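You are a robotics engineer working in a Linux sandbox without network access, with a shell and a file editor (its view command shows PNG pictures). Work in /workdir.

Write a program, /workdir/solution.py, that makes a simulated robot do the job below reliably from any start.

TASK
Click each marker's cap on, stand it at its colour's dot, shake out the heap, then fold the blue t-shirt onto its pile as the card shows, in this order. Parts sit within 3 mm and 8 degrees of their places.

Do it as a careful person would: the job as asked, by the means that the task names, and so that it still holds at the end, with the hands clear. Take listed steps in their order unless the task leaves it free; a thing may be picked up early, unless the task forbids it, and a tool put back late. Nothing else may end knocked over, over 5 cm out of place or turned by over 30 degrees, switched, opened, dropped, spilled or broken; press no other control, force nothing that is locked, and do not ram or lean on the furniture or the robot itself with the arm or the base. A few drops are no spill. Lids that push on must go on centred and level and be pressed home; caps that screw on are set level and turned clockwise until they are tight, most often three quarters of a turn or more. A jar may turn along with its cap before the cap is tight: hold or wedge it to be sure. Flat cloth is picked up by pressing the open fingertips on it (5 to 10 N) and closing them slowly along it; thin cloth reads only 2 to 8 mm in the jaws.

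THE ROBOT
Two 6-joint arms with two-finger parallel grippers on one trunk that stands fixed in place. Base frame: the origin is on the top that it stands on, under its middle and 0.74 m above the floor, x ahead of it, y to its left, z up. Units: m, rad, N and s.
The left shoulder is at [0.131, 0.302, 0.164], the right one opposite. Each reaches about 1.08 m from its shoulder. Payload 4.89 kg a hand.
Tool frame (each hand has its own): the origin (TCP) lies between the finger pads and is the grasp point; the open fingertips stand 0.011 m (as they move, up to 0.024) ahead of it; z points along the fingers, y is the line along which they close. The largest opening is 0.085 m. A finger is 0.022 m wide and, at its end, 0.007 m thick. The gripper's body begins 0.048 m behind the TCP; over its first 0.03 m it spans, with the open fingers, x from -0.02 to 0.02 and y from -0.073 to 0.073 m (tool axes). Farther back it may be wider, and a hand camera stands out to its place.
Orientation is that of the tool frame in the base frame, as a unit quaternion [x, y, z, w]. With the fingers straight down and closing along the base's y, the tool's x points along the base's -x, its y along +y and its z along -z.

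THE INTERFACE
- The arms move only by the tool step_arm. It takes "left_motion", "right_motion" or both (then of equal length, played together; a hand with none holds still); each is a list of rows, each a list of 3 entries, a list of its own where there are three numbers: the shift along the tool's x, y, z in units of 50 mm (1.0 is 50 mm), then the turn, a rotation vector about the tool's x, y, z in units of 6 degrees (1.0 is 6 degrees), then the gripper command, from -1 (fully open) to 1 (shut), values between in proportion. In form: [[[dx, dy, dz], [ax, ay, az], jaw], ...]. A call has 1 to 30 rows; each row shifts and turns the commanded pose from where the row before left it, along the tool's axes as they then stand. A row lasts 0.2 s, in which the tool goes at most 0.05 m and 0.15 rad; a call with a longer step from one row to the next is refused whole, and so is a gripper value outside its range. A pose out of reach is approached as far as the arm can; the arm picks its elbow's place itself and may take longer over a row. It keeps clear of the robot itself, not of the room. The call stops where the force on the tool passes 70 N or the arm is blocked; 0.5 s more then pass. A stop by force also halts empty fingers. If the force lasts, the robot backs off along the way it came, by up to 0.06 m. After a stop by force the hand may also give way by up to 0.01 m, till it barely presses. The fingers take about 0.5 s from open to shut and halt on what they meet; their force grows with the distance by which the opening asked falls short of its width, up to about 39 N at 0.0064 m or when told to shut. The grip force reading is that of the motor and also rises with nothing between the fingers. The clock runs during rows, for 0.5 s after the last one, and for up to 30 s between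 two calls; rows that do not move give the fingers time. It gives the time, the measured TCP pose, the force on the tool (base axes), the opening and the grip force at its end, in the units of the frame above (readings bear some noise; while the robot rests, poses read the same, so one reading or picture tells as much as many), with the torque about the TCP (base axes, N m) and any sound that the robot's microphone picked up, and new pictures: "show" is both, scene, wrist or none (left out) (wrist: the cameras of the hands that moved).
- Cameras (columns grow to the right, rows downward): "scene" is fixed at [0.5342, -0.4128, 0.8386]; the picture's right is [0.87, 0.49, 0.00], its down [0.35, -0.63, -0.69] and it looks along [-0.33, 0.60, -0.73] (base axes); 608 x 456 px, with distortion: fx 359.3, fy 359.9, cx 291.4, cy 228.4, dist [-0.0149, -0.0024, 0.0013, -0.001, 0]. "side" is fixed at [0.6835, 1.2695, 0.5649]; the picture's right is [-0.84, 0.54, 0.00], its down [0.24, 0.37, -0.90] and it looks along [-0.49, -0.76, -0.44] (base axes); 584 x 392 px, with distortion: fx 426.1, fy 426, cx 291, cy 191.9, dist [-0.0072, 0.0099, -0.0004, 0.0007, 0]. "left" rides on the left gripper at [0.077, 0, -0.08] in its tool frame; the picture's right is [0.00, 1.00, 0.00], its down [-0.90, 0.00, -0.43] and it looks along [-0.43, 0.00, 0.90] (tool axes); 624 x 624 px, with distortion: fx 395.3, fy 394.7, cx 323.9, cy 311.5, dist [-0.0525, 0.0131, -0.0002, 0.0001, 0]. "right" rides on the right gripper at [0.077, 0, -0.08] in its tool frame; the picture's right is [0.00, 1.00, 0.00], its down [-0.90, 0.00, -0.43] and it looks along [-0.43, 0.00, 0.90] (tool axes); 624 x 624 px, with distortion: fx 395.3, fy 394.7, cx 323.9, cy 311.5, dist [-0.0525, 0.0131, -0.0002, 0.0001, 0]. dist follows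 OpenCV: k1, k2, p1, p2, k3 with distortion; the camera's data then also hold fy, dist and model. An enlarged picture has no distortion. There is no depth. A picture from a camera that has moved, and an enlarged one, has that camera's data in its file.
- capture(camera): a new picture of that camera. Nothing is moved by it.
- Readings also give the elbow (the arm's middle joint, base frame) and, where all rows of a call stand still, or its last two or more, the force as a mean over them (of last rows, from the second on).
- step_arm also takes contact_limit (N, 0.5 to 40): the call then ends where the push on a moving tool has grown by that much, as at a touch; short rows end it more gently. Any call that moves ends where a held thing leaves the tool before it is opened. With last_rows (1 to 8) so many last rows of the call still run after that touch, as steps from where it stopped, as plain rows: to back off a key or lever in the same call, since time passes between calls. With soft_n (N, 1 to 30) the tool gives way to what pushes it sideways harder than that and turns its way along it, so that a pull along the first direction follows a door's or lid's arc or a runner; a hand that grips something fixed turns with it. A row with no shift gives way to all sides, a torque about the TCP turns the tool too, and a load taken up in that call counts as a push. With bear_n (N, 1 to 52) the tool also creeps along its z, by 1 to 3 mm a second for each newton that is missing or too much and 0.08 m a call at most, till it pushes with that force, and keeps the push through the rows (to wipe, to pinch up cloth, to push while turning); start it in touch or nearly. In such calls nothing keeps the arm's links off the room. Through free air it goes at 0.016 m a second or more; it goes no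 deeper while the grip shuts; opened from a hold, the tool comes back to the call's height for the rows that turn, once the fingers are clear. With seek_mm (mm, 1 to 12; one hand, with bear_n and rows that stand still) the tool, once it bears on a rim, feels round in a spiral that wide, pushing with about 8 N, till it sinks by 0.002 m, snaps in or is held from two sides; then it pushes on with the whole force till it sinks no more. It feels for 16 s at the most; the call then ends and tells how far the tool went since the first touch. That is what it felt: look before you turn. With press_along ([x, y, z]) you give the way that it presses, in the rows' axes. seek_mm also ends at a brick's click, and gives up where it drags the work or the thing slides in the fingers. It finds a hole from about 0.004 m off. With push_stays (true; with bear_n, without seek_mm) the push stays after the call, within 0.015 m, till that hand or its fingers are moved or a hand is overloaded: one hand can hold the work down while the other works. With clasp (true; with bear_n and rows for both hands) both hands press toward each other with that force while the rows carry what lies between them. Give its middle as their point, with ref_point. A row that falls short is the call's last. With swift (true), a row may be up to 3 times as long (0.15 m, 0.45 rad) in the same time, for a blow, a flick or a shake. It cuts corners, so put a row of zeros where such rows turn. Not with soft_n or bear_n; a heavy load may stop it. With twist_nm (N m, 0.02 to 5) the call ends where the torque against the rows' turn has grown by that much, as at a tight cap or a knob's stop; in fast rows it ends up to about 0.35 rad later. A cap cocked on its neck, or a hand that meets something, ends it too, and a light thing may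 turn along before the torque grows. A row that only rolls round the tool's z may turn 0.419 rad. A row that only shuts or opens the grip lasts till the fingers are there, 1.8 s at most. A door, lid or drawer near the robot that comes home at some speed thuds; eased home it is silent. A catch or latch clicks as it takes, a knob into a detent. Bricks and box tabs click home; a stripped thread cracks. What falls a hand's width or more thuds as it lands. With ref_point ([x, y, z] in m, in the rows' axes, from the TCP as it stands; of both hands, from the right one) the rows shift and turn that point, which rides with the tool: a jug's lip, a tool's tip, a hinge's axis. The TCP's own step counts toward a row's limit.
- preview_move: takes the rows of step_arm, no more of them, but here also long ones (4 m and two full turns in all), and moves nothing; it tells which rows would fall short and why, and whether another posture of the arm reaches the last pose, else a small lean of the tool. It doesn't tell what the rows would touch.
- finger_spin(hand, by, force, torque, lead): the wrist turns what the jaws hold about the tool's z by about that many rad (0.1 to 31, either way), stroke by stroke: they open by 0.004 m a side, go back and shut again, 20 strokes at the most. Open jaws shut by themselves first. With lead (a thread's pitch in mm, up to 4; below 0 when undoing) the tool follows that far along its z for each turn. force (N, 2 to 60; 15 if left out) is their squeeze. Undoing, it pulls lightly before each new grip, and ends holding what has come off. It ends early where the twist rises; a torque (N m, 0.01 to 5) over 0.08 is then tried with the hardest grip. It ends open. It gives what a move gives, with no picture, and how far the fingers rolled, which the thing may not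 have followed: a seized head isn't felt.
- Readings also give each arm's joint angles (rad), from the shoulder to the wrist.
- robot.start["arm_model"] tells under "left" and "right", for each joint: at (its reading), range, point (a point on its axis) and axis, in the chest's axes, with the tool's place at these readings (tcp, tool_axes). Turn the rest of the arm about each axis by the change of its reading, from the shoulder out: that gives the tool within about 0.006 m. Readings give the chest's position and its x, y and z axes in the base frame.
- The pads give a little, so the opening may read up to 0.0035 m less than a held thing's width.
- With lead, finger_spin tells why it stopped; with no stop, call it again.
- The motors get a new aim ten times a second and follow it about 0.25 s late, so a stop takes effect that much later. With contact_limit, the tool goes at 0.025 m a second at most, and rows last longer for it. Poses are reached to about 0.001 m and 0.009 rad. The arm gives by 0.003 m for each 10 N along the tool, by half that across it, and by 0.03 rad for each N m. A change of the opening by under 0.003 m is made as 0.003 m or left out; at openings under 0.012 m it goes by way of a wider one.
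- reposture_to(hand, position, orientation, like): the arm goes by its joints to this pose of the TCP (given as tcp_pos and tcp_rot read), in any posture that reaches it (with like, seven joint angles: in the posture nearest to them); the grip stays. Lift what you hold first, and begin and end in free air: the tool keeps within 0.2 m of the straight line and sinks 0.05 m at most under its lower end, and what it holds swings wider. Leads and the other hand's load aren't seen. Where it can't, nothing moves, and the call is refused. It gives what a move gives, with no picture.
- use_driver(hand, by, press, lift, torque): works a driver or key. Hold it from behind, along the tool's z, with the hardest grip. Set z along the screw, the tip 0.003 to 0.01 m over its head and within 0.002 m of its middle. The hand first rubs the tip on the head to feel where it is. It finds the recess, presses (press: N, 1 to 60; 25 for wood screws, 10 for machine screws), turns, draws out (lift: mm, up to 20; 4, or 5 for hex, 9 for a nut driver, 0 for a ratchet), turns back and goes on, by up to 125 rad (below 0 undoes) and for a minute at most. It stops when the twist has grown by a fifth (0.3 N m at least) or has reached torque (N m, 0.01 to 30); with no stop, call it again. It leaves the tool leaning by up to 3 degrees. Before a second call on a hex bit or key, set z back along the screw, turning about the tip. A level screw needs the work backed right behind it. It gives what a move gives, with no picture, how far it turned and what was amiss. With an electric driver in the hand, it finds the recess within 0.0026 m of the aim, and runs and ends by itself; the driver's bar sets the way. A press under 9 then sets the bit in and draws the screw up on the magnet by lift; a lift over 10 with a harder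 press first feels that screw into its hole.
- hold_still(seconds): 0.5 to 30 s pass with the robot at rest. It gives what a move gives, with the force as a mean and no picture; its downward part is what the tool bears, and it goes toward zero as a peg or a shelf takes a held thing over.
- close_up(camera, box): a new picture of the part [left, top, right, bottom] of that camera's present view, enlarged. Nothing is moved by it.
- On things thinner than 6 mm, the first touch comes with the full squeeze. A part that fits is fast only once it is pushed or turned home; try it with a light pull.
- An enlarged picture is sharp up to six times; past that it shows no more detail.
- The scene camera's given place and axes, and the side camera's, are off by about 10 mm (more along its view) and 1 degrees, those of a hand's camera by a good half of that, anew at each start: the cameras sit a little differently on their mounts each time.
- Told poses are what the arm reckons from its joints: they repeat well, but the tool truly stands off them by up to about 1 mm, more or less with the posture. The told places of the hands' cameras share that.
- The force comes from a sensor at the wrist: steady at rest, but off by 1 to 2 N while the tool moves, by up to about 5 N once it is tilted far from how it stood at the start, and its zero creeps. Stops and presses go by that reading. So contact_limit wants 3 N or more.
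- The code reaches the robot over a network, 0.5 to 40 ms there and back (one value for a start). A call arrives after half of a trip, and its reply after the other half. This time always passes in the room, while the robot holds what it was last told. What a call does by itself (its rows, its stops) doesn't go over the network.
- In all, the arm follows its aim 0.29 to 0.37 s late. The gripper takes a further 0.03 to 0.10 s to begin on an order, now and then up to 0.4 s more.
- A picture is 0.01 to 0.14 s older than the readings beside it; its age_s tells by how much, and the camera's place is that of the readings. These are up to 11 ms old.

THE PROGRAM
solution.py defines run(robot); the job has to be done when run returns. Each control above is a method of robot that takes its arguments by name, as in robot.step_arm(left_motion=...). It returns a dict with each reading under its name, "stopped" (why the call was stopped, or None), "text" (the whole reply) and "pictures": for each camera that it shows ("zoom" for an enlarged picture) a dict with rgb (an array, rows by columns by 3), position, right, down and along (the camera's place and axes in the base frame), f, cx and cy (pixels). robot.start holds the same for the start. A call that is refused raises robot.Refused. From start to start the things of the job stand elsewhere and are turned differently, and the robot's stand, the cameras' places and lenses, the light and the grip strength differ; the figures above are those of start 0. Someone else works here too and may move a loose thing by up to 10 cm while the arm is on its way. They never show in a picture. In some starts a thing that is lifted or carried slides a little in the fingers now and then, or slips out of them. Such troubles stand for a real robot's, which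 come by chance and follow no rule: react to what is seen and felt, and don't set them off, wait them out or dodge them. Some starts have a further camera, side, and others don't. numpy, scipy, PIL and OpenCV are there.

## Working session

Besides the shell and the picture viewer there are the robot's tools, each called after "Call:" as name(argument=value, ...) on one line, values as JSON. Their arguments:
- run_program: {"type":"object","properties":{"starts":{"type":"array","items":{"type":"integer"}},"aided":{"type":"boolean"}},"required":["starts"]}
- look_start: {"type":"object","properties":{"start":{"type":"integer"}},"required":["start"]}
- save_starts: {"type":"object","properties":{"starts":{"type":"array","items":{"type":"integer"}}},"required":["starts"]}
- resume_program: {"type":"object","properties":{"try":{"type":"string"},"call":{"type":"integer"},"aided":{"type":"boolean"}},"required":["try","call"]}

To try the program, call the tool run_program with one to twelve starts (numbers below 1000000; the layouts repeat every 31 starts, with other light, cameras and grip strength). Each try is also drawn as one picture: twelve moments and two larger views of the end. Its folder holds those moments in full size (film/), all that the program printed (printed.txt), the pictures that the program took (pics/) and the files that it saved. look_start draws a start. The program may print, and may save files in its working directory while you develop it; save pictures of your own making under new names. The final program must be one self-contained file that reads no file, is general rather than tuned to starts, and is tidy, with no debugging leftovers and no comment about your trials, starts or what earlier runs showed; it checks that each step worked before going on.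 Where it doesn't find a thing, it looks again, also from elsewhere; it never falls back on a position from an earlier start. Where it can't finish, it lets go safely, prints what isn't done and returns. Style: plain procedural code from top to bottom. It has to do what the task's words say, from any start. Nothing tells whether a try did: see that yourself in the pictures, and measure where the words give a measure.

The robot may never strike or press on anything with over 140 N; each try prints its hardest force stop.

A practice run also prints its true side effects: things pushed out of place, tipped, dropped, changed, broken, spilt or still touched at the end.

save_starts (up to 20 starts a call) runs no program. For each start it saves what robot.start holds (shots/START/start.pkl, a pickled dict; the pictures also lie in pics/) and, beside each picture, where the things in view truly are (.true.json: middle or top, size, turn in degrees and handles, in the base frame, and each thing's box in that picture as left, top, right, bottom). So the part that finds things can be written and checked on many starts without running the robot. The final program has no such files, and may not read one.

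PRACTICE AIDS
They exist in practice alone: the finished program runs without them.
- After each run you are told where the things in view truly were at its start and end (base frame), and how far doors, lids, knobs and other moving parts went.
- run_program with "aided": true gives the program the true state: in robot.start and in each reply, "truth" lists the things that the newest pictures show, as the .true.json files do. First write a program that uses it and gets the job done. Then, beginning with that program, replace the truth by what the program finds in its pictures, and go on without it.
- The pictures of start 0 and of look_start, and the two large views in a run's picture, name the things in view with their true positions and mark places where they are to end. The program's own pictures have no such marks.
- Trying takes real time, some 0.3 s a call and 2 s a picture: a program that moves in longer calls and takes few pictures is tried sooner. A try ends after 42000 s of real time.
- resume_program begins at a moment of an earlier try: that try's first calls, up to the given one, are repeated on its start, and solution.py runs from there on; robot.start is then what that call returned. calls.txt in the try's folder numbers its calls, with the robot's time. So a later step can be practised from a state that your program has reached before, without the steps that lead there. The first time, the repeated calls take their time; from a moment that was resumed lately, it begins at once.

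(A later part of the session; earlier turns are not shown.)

View /workdir/tmp/flat.png

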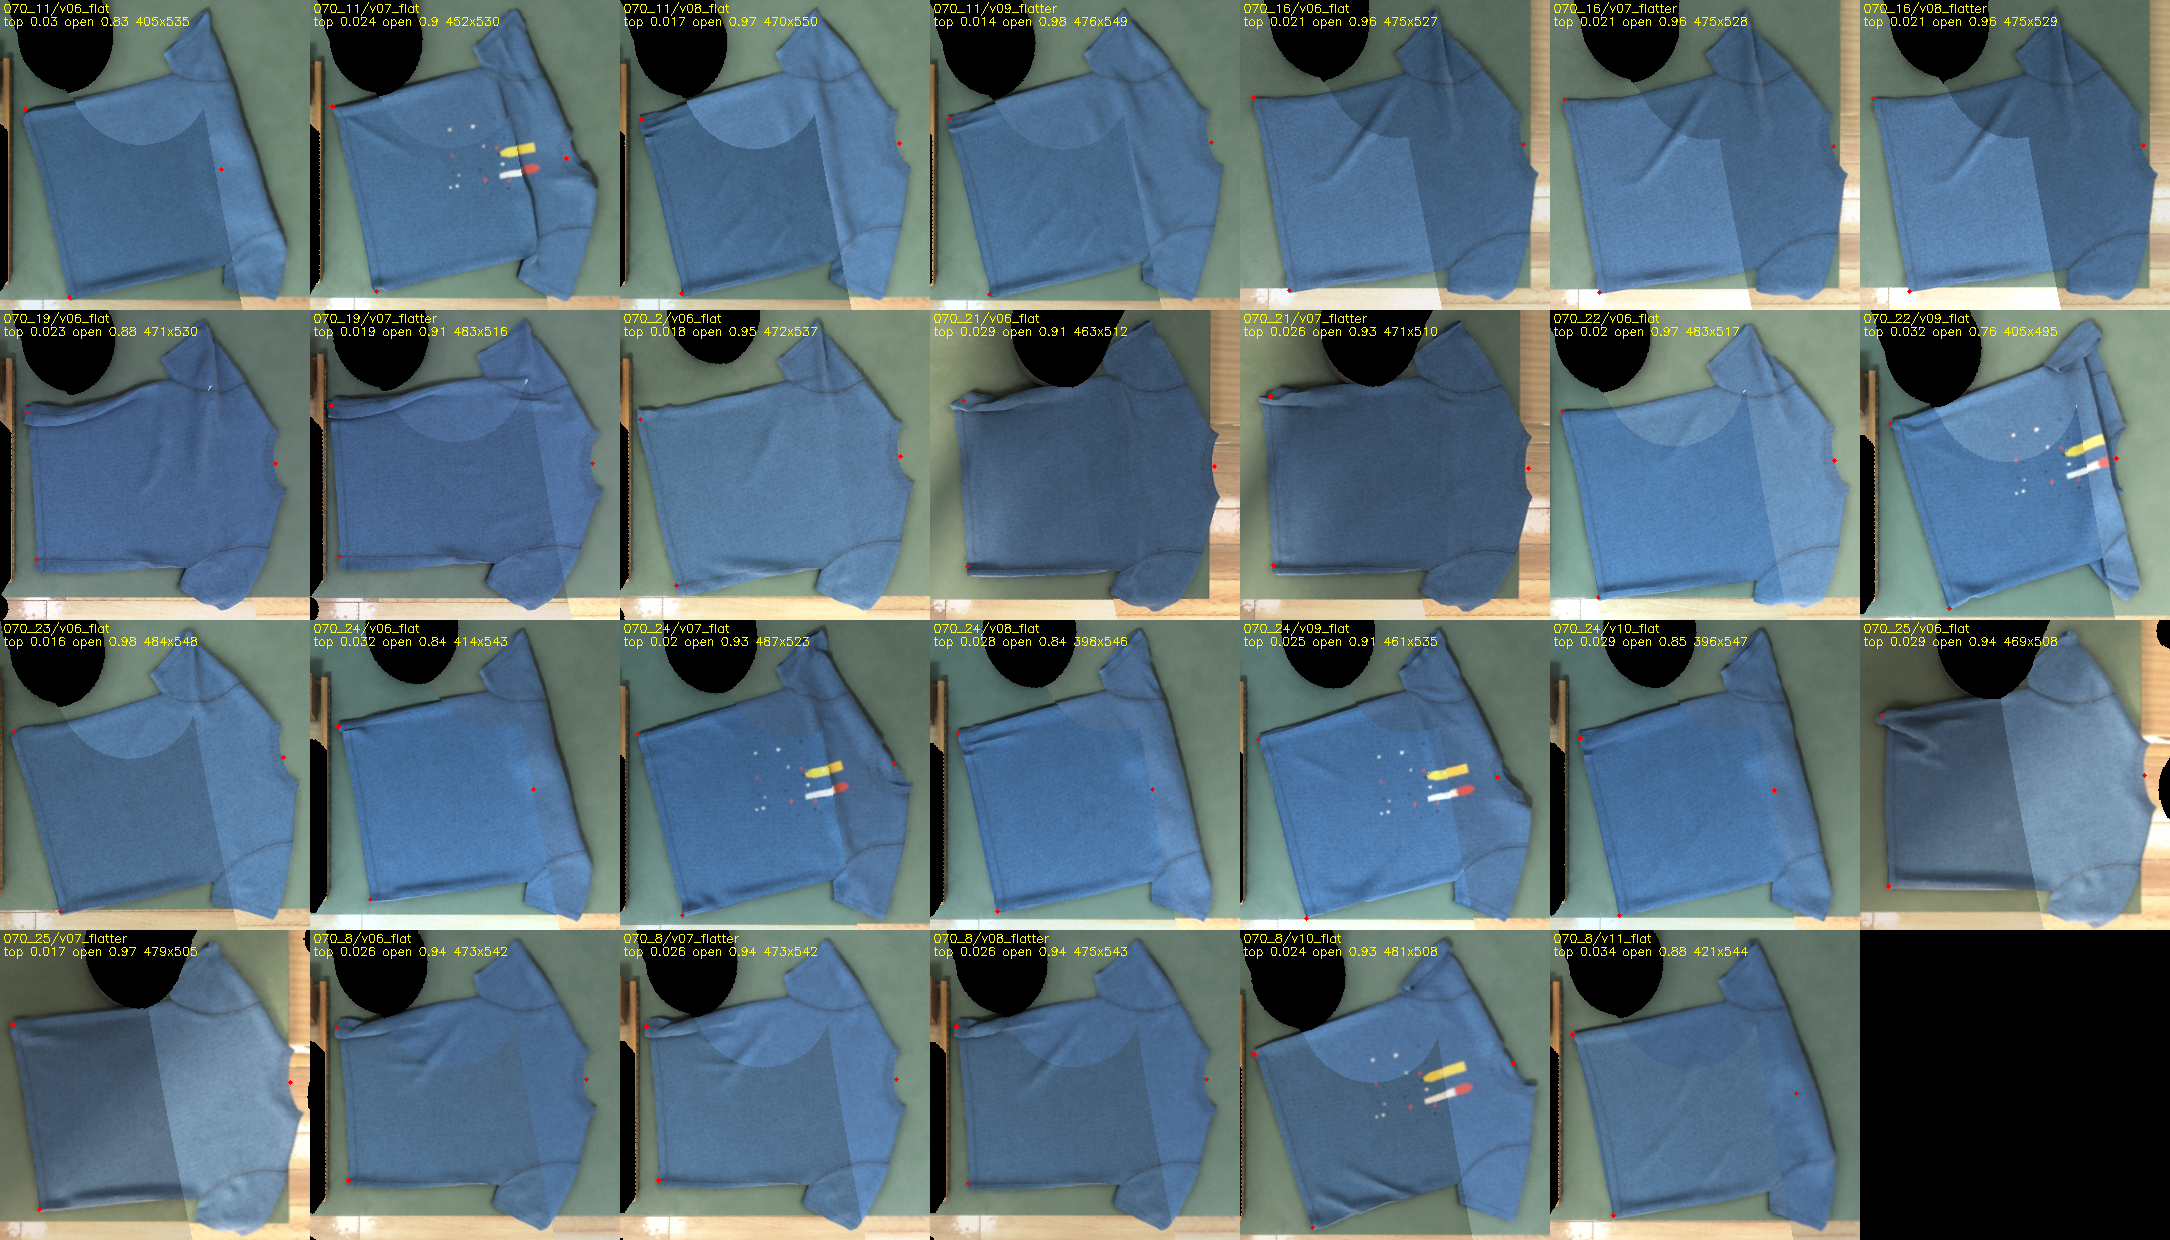

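View /workdir/tmp/pile.png

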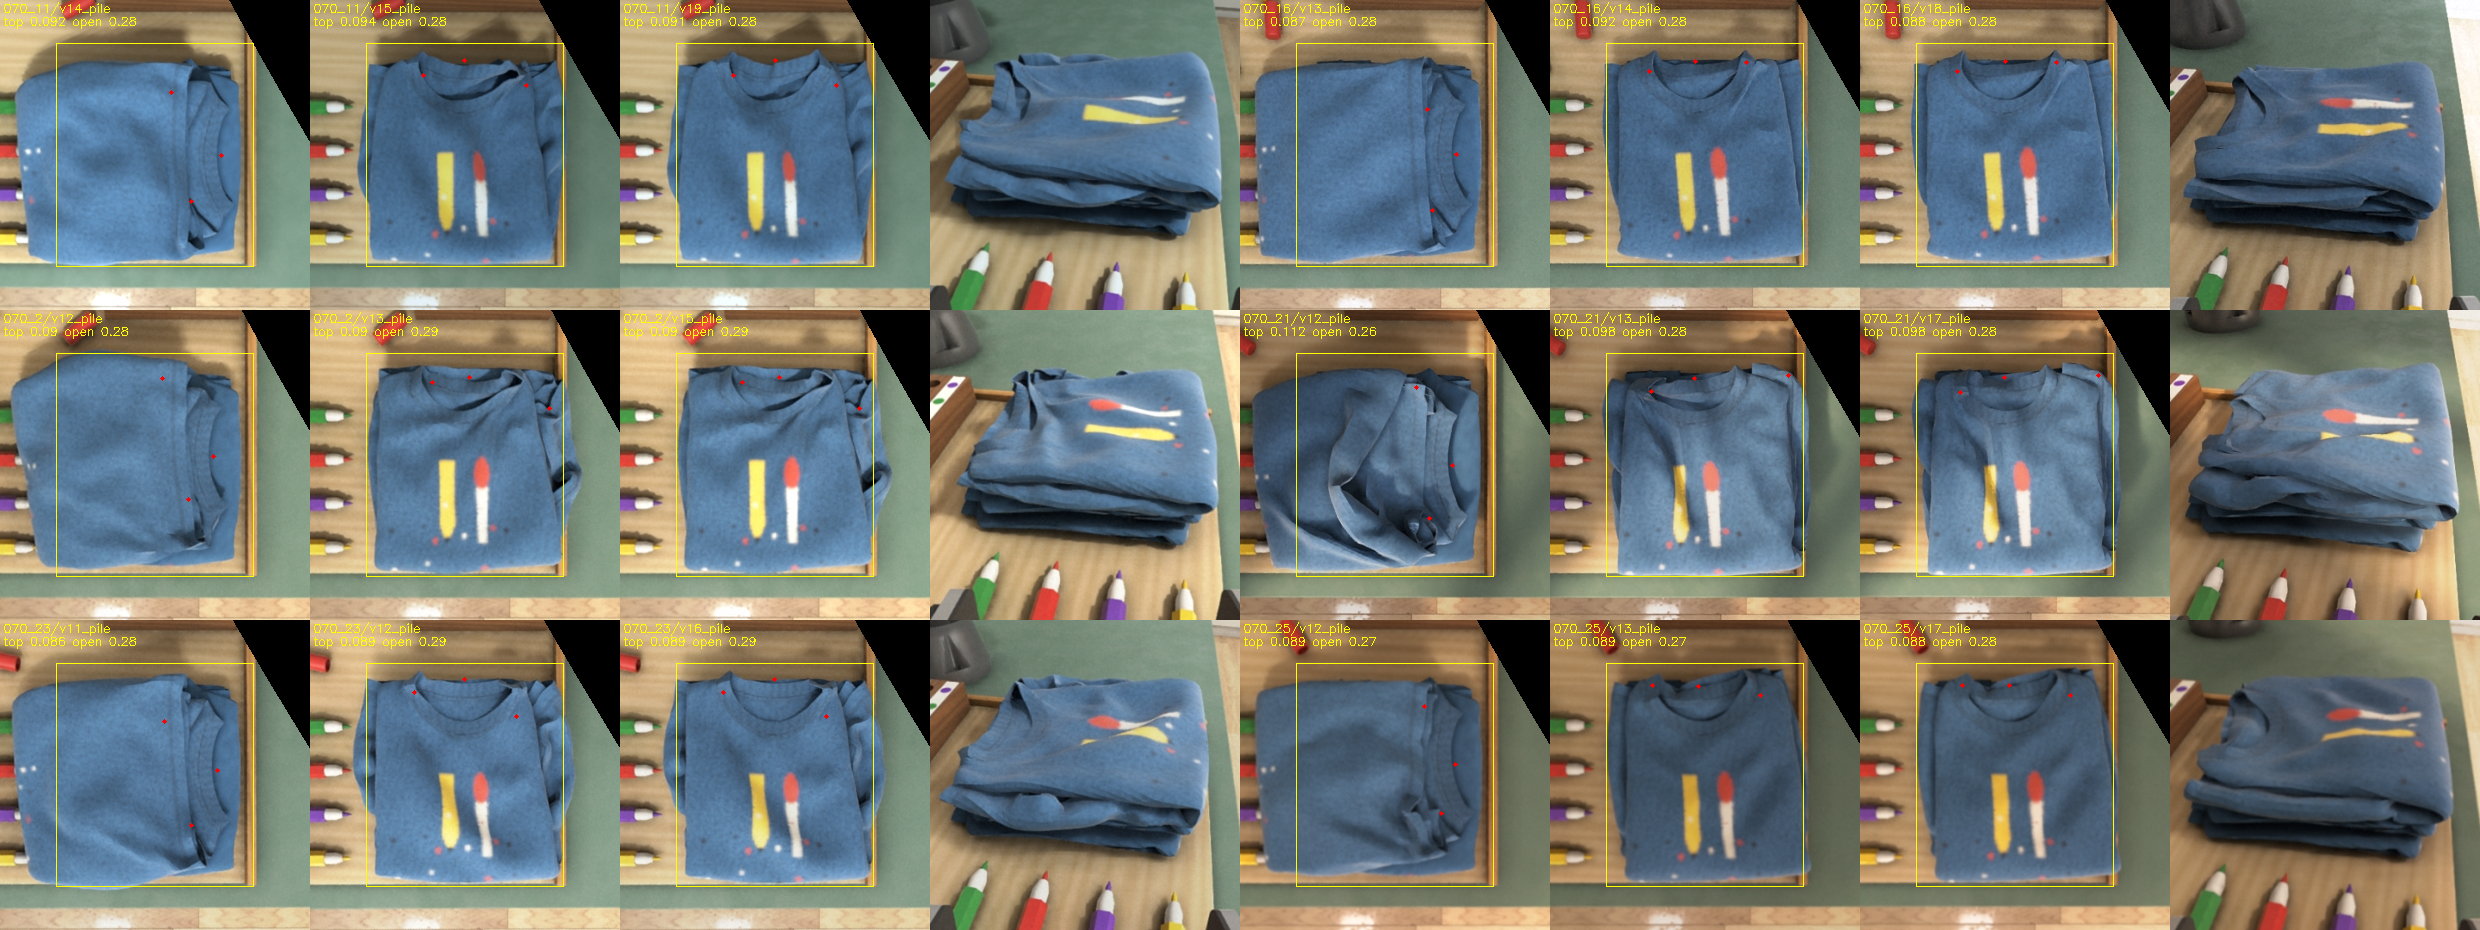

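```bash
cd /workdir && ls && wc -l src/*.py && cat mk.sh && cat src/base.py src/kin.py
```

```text
all.py
aside.py
both.py
both2.py
cal.py
cal2.py
cal3.py
chk.py
dry.py
dry2.py
dry3.py
drym.py
fake.py
feas.py
feas2.py
feas3.py
geo.py
lg.sh
lg2.py
meet.py
mk.sh
off.py
pics
pile.py
ptop.py
reach2.py
reach3.py
rep.py
runs
shots
solution.py
src
start0
stats.py
t1.py
t10.py
t11.py
t2.py
t20.py
t21.py
t22.py
t23.py
t24.py
t25.py
t26.py
t27.py
t3.py
t4.py
t5.py
t6.py
t7.py
t8.py
t9.py
tmp
tools.py
top.py
trace.py
tsee.py
vis.py
    17 src/b1.py
   151 src/base.py
    64 src/c1.py
   115 src/cam.py
   175 src/cloth.py
   149 src/cloth_v1.py
   123 src/cloth_v2.py
   146 src/cloth_v3.py
   148 src/cloth_v4.py
   156 src/cloth_v5.py
   156 src/cloth_v6.py
   164 src/dbg.py
    33 src/e1.py
    24 src/e2.py
    51 src/e3.py
    37 src/e4.py
    31 src/e5.py
    45 src/e6.py
    89 src/e7.py
    51 src/e8.py
    64 src/e9.py
    71 src/f1.py
    34 src/f2.py
    34 src/f3.py
   151 src/fold.py
   159 src/fold_v1.py
    88 src/g1.py
    91 src/g2.py
    55 src/g3.py
    14 src/g4.py
    52 src/g5.py
    84 src/g6.py
    65 src/g7.py
   117 src/h1.py
   181 src/kin.py
    67 src/kin_old.py
   125 src/kin_v1.py
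   166 src/kin_v2.py
   296 src/markers.py
    96 src/rods.py
   138 src/see.py
   397 src/shirt.py
   284 src/shirt_v1.py
   302 src/shirt_v2.py
   328 src/shirt_v3.py
    20 src/x1.py
    18 src/x2.py
    52 src/x3.py
    48 src/x4.py
   134 src/x5.py
    17 src/y1.py
    17 src/y2.py
    39 src/y3.py
    92 src/z1.py
    52 src/z2.py
    35 src/z3.py
  5908 total
#!/bin/bash
cd /workdir/src; cat "$@" > ../solution.py
import itertools
import math
import numpy as np
import cv2
from scipy import ndimage
from scipy.optimize import least_squares
from scipy.spatial.transform import Rotation as Rot

HANDS = ("left", "right")
X, Y, Z = np.eye(3)
DEG = math.pi / 180
OTHER = {"left": "right", "right": "left"}
OPEN = 0.085
ARM_BASE = np.array([0.06, -0.42, 0.164])
CAMERA = np.array([0.077, 0.0, -0.08])
COLOURS = ("red", "yellow", "green", "purple")
BLOCK_TOP = 0.049
S = {}


class Stuck(Exception):
    pass


def attempt(step, *facts):
    """Does a step that may fail, and tells whether it went through."""
    try:
        step(*facts)
    except Stuck as e:
        print("failed", step.__name__, e)  #D
        return False
    return True


def unit(v):
    v = np.asarray(v, float)
    return v / max(np.linalg.norm(v), 1e-12)


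def vec(x, y, z):
    return np.array([x, y, z], float)


def at(p, z):
    return vec(p[0], p[1], z)


def flat(angle):
    return vec(math.cos(angle), math.sin(angle), 0)


def spin(axis, angle):
    return cv2.Rodrigues(unit(axis) * angle)[0]


def frame(z, y):
    z = unit(z)
    y = np.asarray(y, float)
    y = unit(y - z * (y @ z))
    return np.column_stack([np.cross(y, z), y, z])


def tool(heading=0.0, tilt=0.0):
    """Fingers leaning from straight down toward the heading (degrees); the camera rides on the heading's side."""
    return spin(Z, heading * DEG) @ spin(Y, -tilt * DEG) @ frame(-Z, -Y)


def begin(robot):
    S.update(robot=robot, last=robot.start, rods={}, laid={}, shift=np.zeros(3), jaw={h: -1.0 for h in HANDS}, mount={h: np.zeros(6) for h in HANDS},
             table=np.array([[-0.28, -0.53], [0.52, 0.95]]))
    S["block moved"], S["pile moved"] = np.zeros((2, 3))


def call(name, **kw):
    reply = getattr(S["robot"], name)(**kw)
    if "left_tcp_pos" in reply:
        S["last"] = reply
    return reply


def pose(hand):
    r = S["last"]
    return np.array(r[hand + "_tcp_pos"], float), Rot.from_quat(r[hand + "_tcp_rot"]).as_matrix()


def opening(hand):
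    return S["last"][hand + "_gripper_width"]


def force(hand):
    return np.array(S["last"][hand + "_contact_force"], float)


def jaw_of(width):
    return float(np.clip(1 - 2 * width / OPEN, -1, 1))


def tip_ahead(width):
    return float(np.interp(width, [0, 0.02, 0.04, 0.06, OPEN], [0.0235, 0.024, 0.022, 0.018, 0.010]))


def line(a, b, n):
    (p, R), (q, Q) = a[:2], b[:2]
    w = Rot.from_matrix(R.T @ Q).as_rotvec()
    return [(p + (q - p) * k / n, R @ Rot.from_rotvec(w * k / n).as_matrix(), *b[2:]) for k in range(1, n + 1)]


def rows_between(a, b, step, turn):
    return int(max(1, math.ceil(np.linalg.norm(b[0] - a[0]) / step), math.ceil(Rot.from_matrix(a[1].T @ b[1]).magnitude() / turn)))


def play(paths, **kw):
    count = max(len(p) for p in paths.values())
    rows = {}
    for hand, path in paths.items():
        path = list(path) + [path[-1]] * (count - len(path))
        p, R = pose(hand)
        rows[hand] = []
        for q, Q, *width in path:
            if width:
                S["jaw"][hand] = jaw_of(width[0])
            rows[hand].append([(R.T @ (q - p) / 0.05).tolist(), (Rot.from_matrix(R.T @ Q).as_rotvec() / (6 * DEG)).tolist(), S["jaw"][hand]])
            p, R = q, Q
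    for i in range(0, count, 30):
        reply = call("step_arm", **{h + "_motion": r[i:i + 30] for h, r in rows.items()}, **kw)
        if reply["stopped"] and "contact_limit" in kw:
            return reply
        if reply["stopped"]:
            raise Stuck("a move was stopped: " + reply["stopped"])
    if "out of reach" in reply["text"] and any(np.linalg.norm(pose(h)[0] - path[-1][0]) > 0.012 for h, path in paths.items()):
        raise Stuck("an arm fell short of its goal")
    return reply


def through(stops, step=0.048, turn=0.145):
    """Rows for both hands through a list of stops; each stop maps hands to (place, axes[, opening])."""
    hands = [h for h in HANDS if any(h in s for s in stops)]
    now = {h: pose(h) for h in hands}
    paths = {h: [] for h in hands}
    for stop in stops:
        goal = {h: (np.array(stop[h][0], float), *stop[h][1:]) if h in stop else now[h][:2] for h in hands}
        n = max(rows_between(now[h], goal[h], stop.get("step", step), turn) for h in hands)
        for h in hands:
            paths[h] += line(now[h], goal[h], max(n, stop.get("rows", 1)))
        now = goal
    return paths


def go(*stops, step=0.048, turn=0.145, **kw):
    goal = {h: kw.pop(h) for h in HANDS if h in kw}
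    return play(through(list(stops) or [goal], step, turn), **kw)


FIXED = np.array([[[0.085, -0.217, 0], [0.485, 0.213, 0.009]], [[0.083, -0.217, 0], [0.487, -0.206, 0.021]], [[0.083, 0.202, 0], [0.487, 0.213, 0.021]],
                  [[0.093, 0.023, 0], [0.161, 0.193, BLOCK_TOP]], [[0.22, -0.032, 0], [0.475, 0.19, 0.052]]])
# For each part of an arm, from the shoulder to the fingers: its count of spheres, their radius, and the radius that the robot itself keeps clear.
LINKS = np.array([(3, 0.074, 0.093), (8, 0.06, 0.072), (2, 0.064, 0.089), (10, 0.048, 0.05), (4, 0.046, 0.053), (2, 0.046, 0.053), (6, 0.044, 0.043),
                  (2, 0.028, 0.022), (2, 0.018, 0.018), (1, 0.012, 0.03)])
ARM_RADII, GUARD_RADII = np.repeat(LINKS[:, 1:], LINKS[:, 0].astype(int), axis=0).T
OWN_GUARDS = GUARD_RADII[:, None] + GUARD_RADII
GUARDS = OWN_GUARDS + 0.005
GUARDS[:29, [34, -1]] += 0.028
GUARDS = np.maximum(GUARDS, GUARDS.T)


def dot(a, b):
    return (a * b).sum(-1, keepdims=True)


def arm(hand, p, R):
    """The arm's posture for tool poses: its last joint's angle, its margin to the joint limits, and the middles of spheres that cover it."""
    mirror = vec(1, 1 if hand == "right" else -1, 1)
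    x, y, z, p = R[..., 0] * mirror, R[..., 1] * mirror, R[..., 2] * mirror, p * mirror
    wrist = p - 0.242 * z
    to_x, to_y = dot(wrist - ARM_BASE, X), dot(wrist - ARM_BASE, Y)
    swing = np.arctan2(to_y, to_x) - np.arcsin(np.minimum(1.0, 0.134 / np.hypot(to_x, to_y)))
    out, side = np.cos(swing) * X + np.sin(swing) * Y, np.cos(swing) * Y - np.sin(swing) * X
    link = np.cross(z, side)
    link = link / np.sqrt(dot(link, link) + 1e-12)
    knuckle = wrist - 0.1 * link
    far, high = dot(knuckle - ARM_BASE, out), dot(knuckle - ARM_BASE, Z)
    bend = np.arccos(np.clip((far ** 2 + high ** 2 - 0.425 ** 2 - 0.392 ** 2) / (2 * 0.425 * 0.392), -1, 1))
    lift = np.arctan2(far, high) - np.arctan2(0.392 * np.sin(bend), 0.425 + 0.392 * np.cos(bend))
    pitch = lift + bend + np.arctan2(dot(link, Z), dot(link, out))
    roll = np.arctan2(dot(x, np.cross(link, z)), -dot(x, link))
    margins = [bend - 0.3, 2.8 - bend, lift + 1.6, pitch + 1.1, 4.7 - pitch, np.arccos(np.minimum(np.abs(dot(z, side)), 1)) - 0.3, 3.0 - np.abs(roll),
               swing + 2.85, np.hypot(to_x, to_y) - 0.15]
    upper = np.sin(lift) * out + np.cos(lift) * Z
    elbow = ARM_BASE + 0.425 * upper
    links = [(ARM_BASE + 0.065 * side, ARM_BASE + 0.143 * side), (ARM_BASE - 0.035 * upper + 0.149 * side, elbow + 0.01 * upper + 0.1 * side),
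             (elbow - 0.01 * upper + 0.08 * side, elbow - 0.028 * upper + 0.16 * side), (elbow + 0.005 * side, knuckle - 0.13 * side), (knuckle - 0.135 * side, knuckle - 0.01 * side),
             (knuckle + 0.025 * link, knuckle + 0.068 * link), (wrist - 0.025 * z, wrist + 0.16 * z), (p + 0.04 * x - 0.10 * z, p + 0.08 * x - 0.095 * z),
             (p - 0.055 * y - 0.052 * z, p + 0.055 * y - 0.052 * z), (p, p)]
    middles = np.concatenate([np.linspace(a, b, int(n), axis=-2) for (a, b), n in zip(links, LINKS[:, 0])], axis=-2) * mirror
    return roll[..., 0] * mirror[1], np.min(margins, axis=0)[..., 0], middles


def hand_balls(p, R, width):
    """Spheres that cover the fingers, the gripper's body and its camera."""
    tip, half = tip_ahead(width), width / 2
    finger = [(x * (0.011 - r), half + r, tip - back, r) for back, r in [(0.0036, 0.0036), (0.011, 0.004), (0.02, 0.006), (0.032, 0.008)] for x in (-1, 0, 1)]
    finger += [(0, half + 0.016, tip - 0.05, 0.014), (0, 0.04 + 0.3 * half, -0.055, 0.02), (0, 0.02, -0.07, 0.022)]
    balls = np.array(finger + [(x, -y, z, r) for x, y, z, r in finger] + [(0, 0, -0.11, 0.044), (0, 0, -0.16, 0.044), (0.08, 0, -0.09, 0.028), (0.05, 0, -0.10, 0.025)])
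    return p[..., None, :] + balls[:, :3] @ np.swapaxes(R, -1, -2), balls[:, 3]


def boxes():
    placed = FIXED + S["shift"]
    placed[3] += S["block moved"]
    placed[4] += S["pile moved"]
    return placed


def clutter(centres, radii, but=(), tall=False):
    """How far these spheres keep from the table and from what is on it, or only from the tall things."""
    x, y, z = np.moveaxis(centres, -1, 0)
    outside = np.maximum(boxes()[:, 0] - centres[..., None, :], centres[..., None, :] - boxes()[:, 1])
    far = [(np.linalg.norm(np.maximum(outside, 0), axis=-1) + np.minimum(outside.max(-1), 0)).min(-1)]
    if not tall:
        far += [z + 0.04 * (y > S["table"][1, 1] + radii), np.hypot(x, y) - np.where(z < 0.14, 0.056, 0.03), np.hypot(x - ARM_BASE[0], np.abs(y) + ARM_BASE[1]) - 0.08]
    for key, rod in S["rods"].items():
        if key not in but and (rod["kind"] == "standing" or not tall):
            reach = rod["length"] / 2 - 0.005
            along = np.clip(dot(centres - rod["centre"], rod["axis"]), -reach, reach + 0.03 * (rod["kind"] == "marker"))
            far.append(np.linalg.norm(centres - rod["centre"] - along * rod["axis"], axis=-1) - 0.01)
    return (np.min(far, axis=0) - radii).min(-1)


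def apart(c, d, guards=GUARDS):
    """The gap between two sets of spheres; by default, those of the two arms."""
    squares = dot(c, c) + np.swapaxes(dot(d, d), -1, -2) - 2 * c @ np.swapaxes(d, -1, -2)
    return (np.sqrt(np.maximum(squares, 0)) - guards).min((-1, -2))


def gaps(margin, c):
    """How far an arm keeps from its limits, the walls, the table, the things on it, itself and the robot's fixed parts."""
    (x, y, z), r, (low, high) = np.moveaxis(c[..., :-1, :], -1, 0), ARM_RADII[:-1], S["table"]
    bases = np.hypot(np.hypot(x - ARM_BASE[0], np.abs(y) + ARM_BASE[1]), np.maximum(z - 0.18, 0)) - r - 0.072 - 0.034 * (np.arange(len(r)) == 34)
    around = np.min([x - low[0], y - low[1], z + 0.04 * (y > high[1] + r), np.hypot(x, y) - np.where(z - r / 2 < 0.12, 0.055, 0.028)], axis=0) - r
    itself = apart(c[..., 26:, :], c[..., :11, :], OWN_GUARDS[26:, :11])
    return np.min([margin / 2, around.min(-1), bases[..., 20:].min(-1), clutter(c[..., :-1, :], r, tall=True), itself], axis=0)


def room(hand, p, R, other=None):
    _, margin, c = arm(hand, p, R)
    return np.minimum(gaps(margin, c), apart(c, arm(OTHER[hand], *(other or pose(OTHER[hand]))[:2])[2]))


def stacked(poses):
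    return np.array([q[0] for q in poses]), np.array([q[1] for q in poses])


def sweep(hand, a, b, n):
    """n poses from a to b on a straight line; the tool rolls the way round that its last joint allows."""
    (p, R), (q, Q) = a[:2], b[:2]
    first, last = arm(hand, p, R)[0], arm(hand, q, Q)[0]
    lean = np.cross(R[:, 2], Q[:, 2])
    angle = math.atan2(np.linalg.norm(lean), R[:, 2] @ Q[:, 2])
    parts = np.arange(1, n + 1) / n
    poses = [(p + (q - p) * t, spin(lean, angle * t) @ R) for t in parts]
    rolls = first + (last - first) * parts - arm(hand, *stacked(poses))[0]
    return [(place, axes @ spin(Z, roll), *b[2:]) for (place, axes), roll in zip(poses, rolls)]


def route(hand, now, stops):
    """Rows from a pose through the stops, short enough for the tool's speed."""
    path = []
    for stop in stops:
        n = rows_between(now, stop, 0.048, 0.14)
        while True:
            leg = sweep(hand, now, stop, n)
            if all(rows_between(a, b, 0.049, 0.148) == 1 for a, b in zip([now] + leg, leg)) or n > 90:
                break
            n += max(1, n // 4)
        path, now = path + leg, stop
    return path


def leeway(hand, poses, other):
    """For each pose, the room that the arm has and how far the hand keeps from the things on the table."""
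    p, R = stacked(poses)
    return np.minimum(room(hand, p, R, other), clutter(*hand_balls(p, R, max(opening(hand), *poses[-1][2:], 0))))


def free_way(hand, start, goal, other, high):
    """Rows through free air between two poses: straight if there is room, else by ever wider detours. None if there is no way."""
    enough = min(0.015, max(leeway(hand, [start, goal], other).min(), 0) - 0.003)
    best, dice, (halfway, axes) = (enough - 0.008, None), np.random.default_rng(0), sweep(hand, start, goal[:2], 2)[0]
    for wide in [0, *np.linspace(0.04, 0.45, 150)]:
        level = high + dice.uniform(0, wide / 2)
        first, last = ([(at(p, level), R, *width)] * bool(p[2] < level - 0.002) for p, R, *width in (start[:2], goal))
        place = halfway + wide * unit(dice.normal(size=3))
        middle = [(at(place, max(place[2], level)), spin(dice.normal(size=3), dice.uniform(0, 1.5 * wide)) @ axes)] * bool(wide)
        if wide and leeway(hand, middle, other)[0] < enough:
            continue
        path = route(hand, start, first + middle + last + [goal])
        best = max(best, (leeway(hand, path, other).min(), path), key=lambda b: b[0])
        if best[0] >= enough:
            break
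    return best[1]


def travel(hand, p, R, *width, high=0.0):
    path = free_way(hand, pose(hand), (np.array(p, float), R, *width), pose(OTHER[hand]), high)
    if path is None:
        raise Stuck(f"the {hand} arm finds no free way")
    return play({hand: path})


def rest():
    return vec(0.42, -0.06, 0.28) + S["shift"], tool(130, 10)


def approach(goals):
    """The hands through free air to their poses: together if there is room, else one after the other."""
    paths = {h: route(h, pose(h), [g]) for h, g in goals.items()}
    if len(paths) == 2:
        count = max(len(p) for p in paths.values())
        paths = {h: p + p[-1:] * (count - len(p)) for h, p in paths.items()}
        if min(leeway(h, paths[h], stacked(paths[OTHER[h]])).min() for h in HANDS) > 0.01:
            return play(paths)
    moves = sorted(goals.items(), key=lambda move: -min(room(move[0], *move[1][:2]), 0.03))
    for order in [moves, moves[::-1], [("right", rest())] + sorted(moves, key=lambda move: move[0])][:len(moves) * 2 - 1]:
        now, paths = {h: pose(h) for h in HANDS}, []
        for hand, goal in order:
            paths.append(room(hand, *goal[:2], now[OTHER[hand]]) > 0 and free_way(hand, now[hand], goal, now[OTHER[hand]], 0.08))
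            now[hand] = goal
            if not paths[-1]:
                break
        else:
            return [play({hand: path}) for (hand, _), path in zip(order, paths)]
    raise Stuck("the arms find no free way")
```

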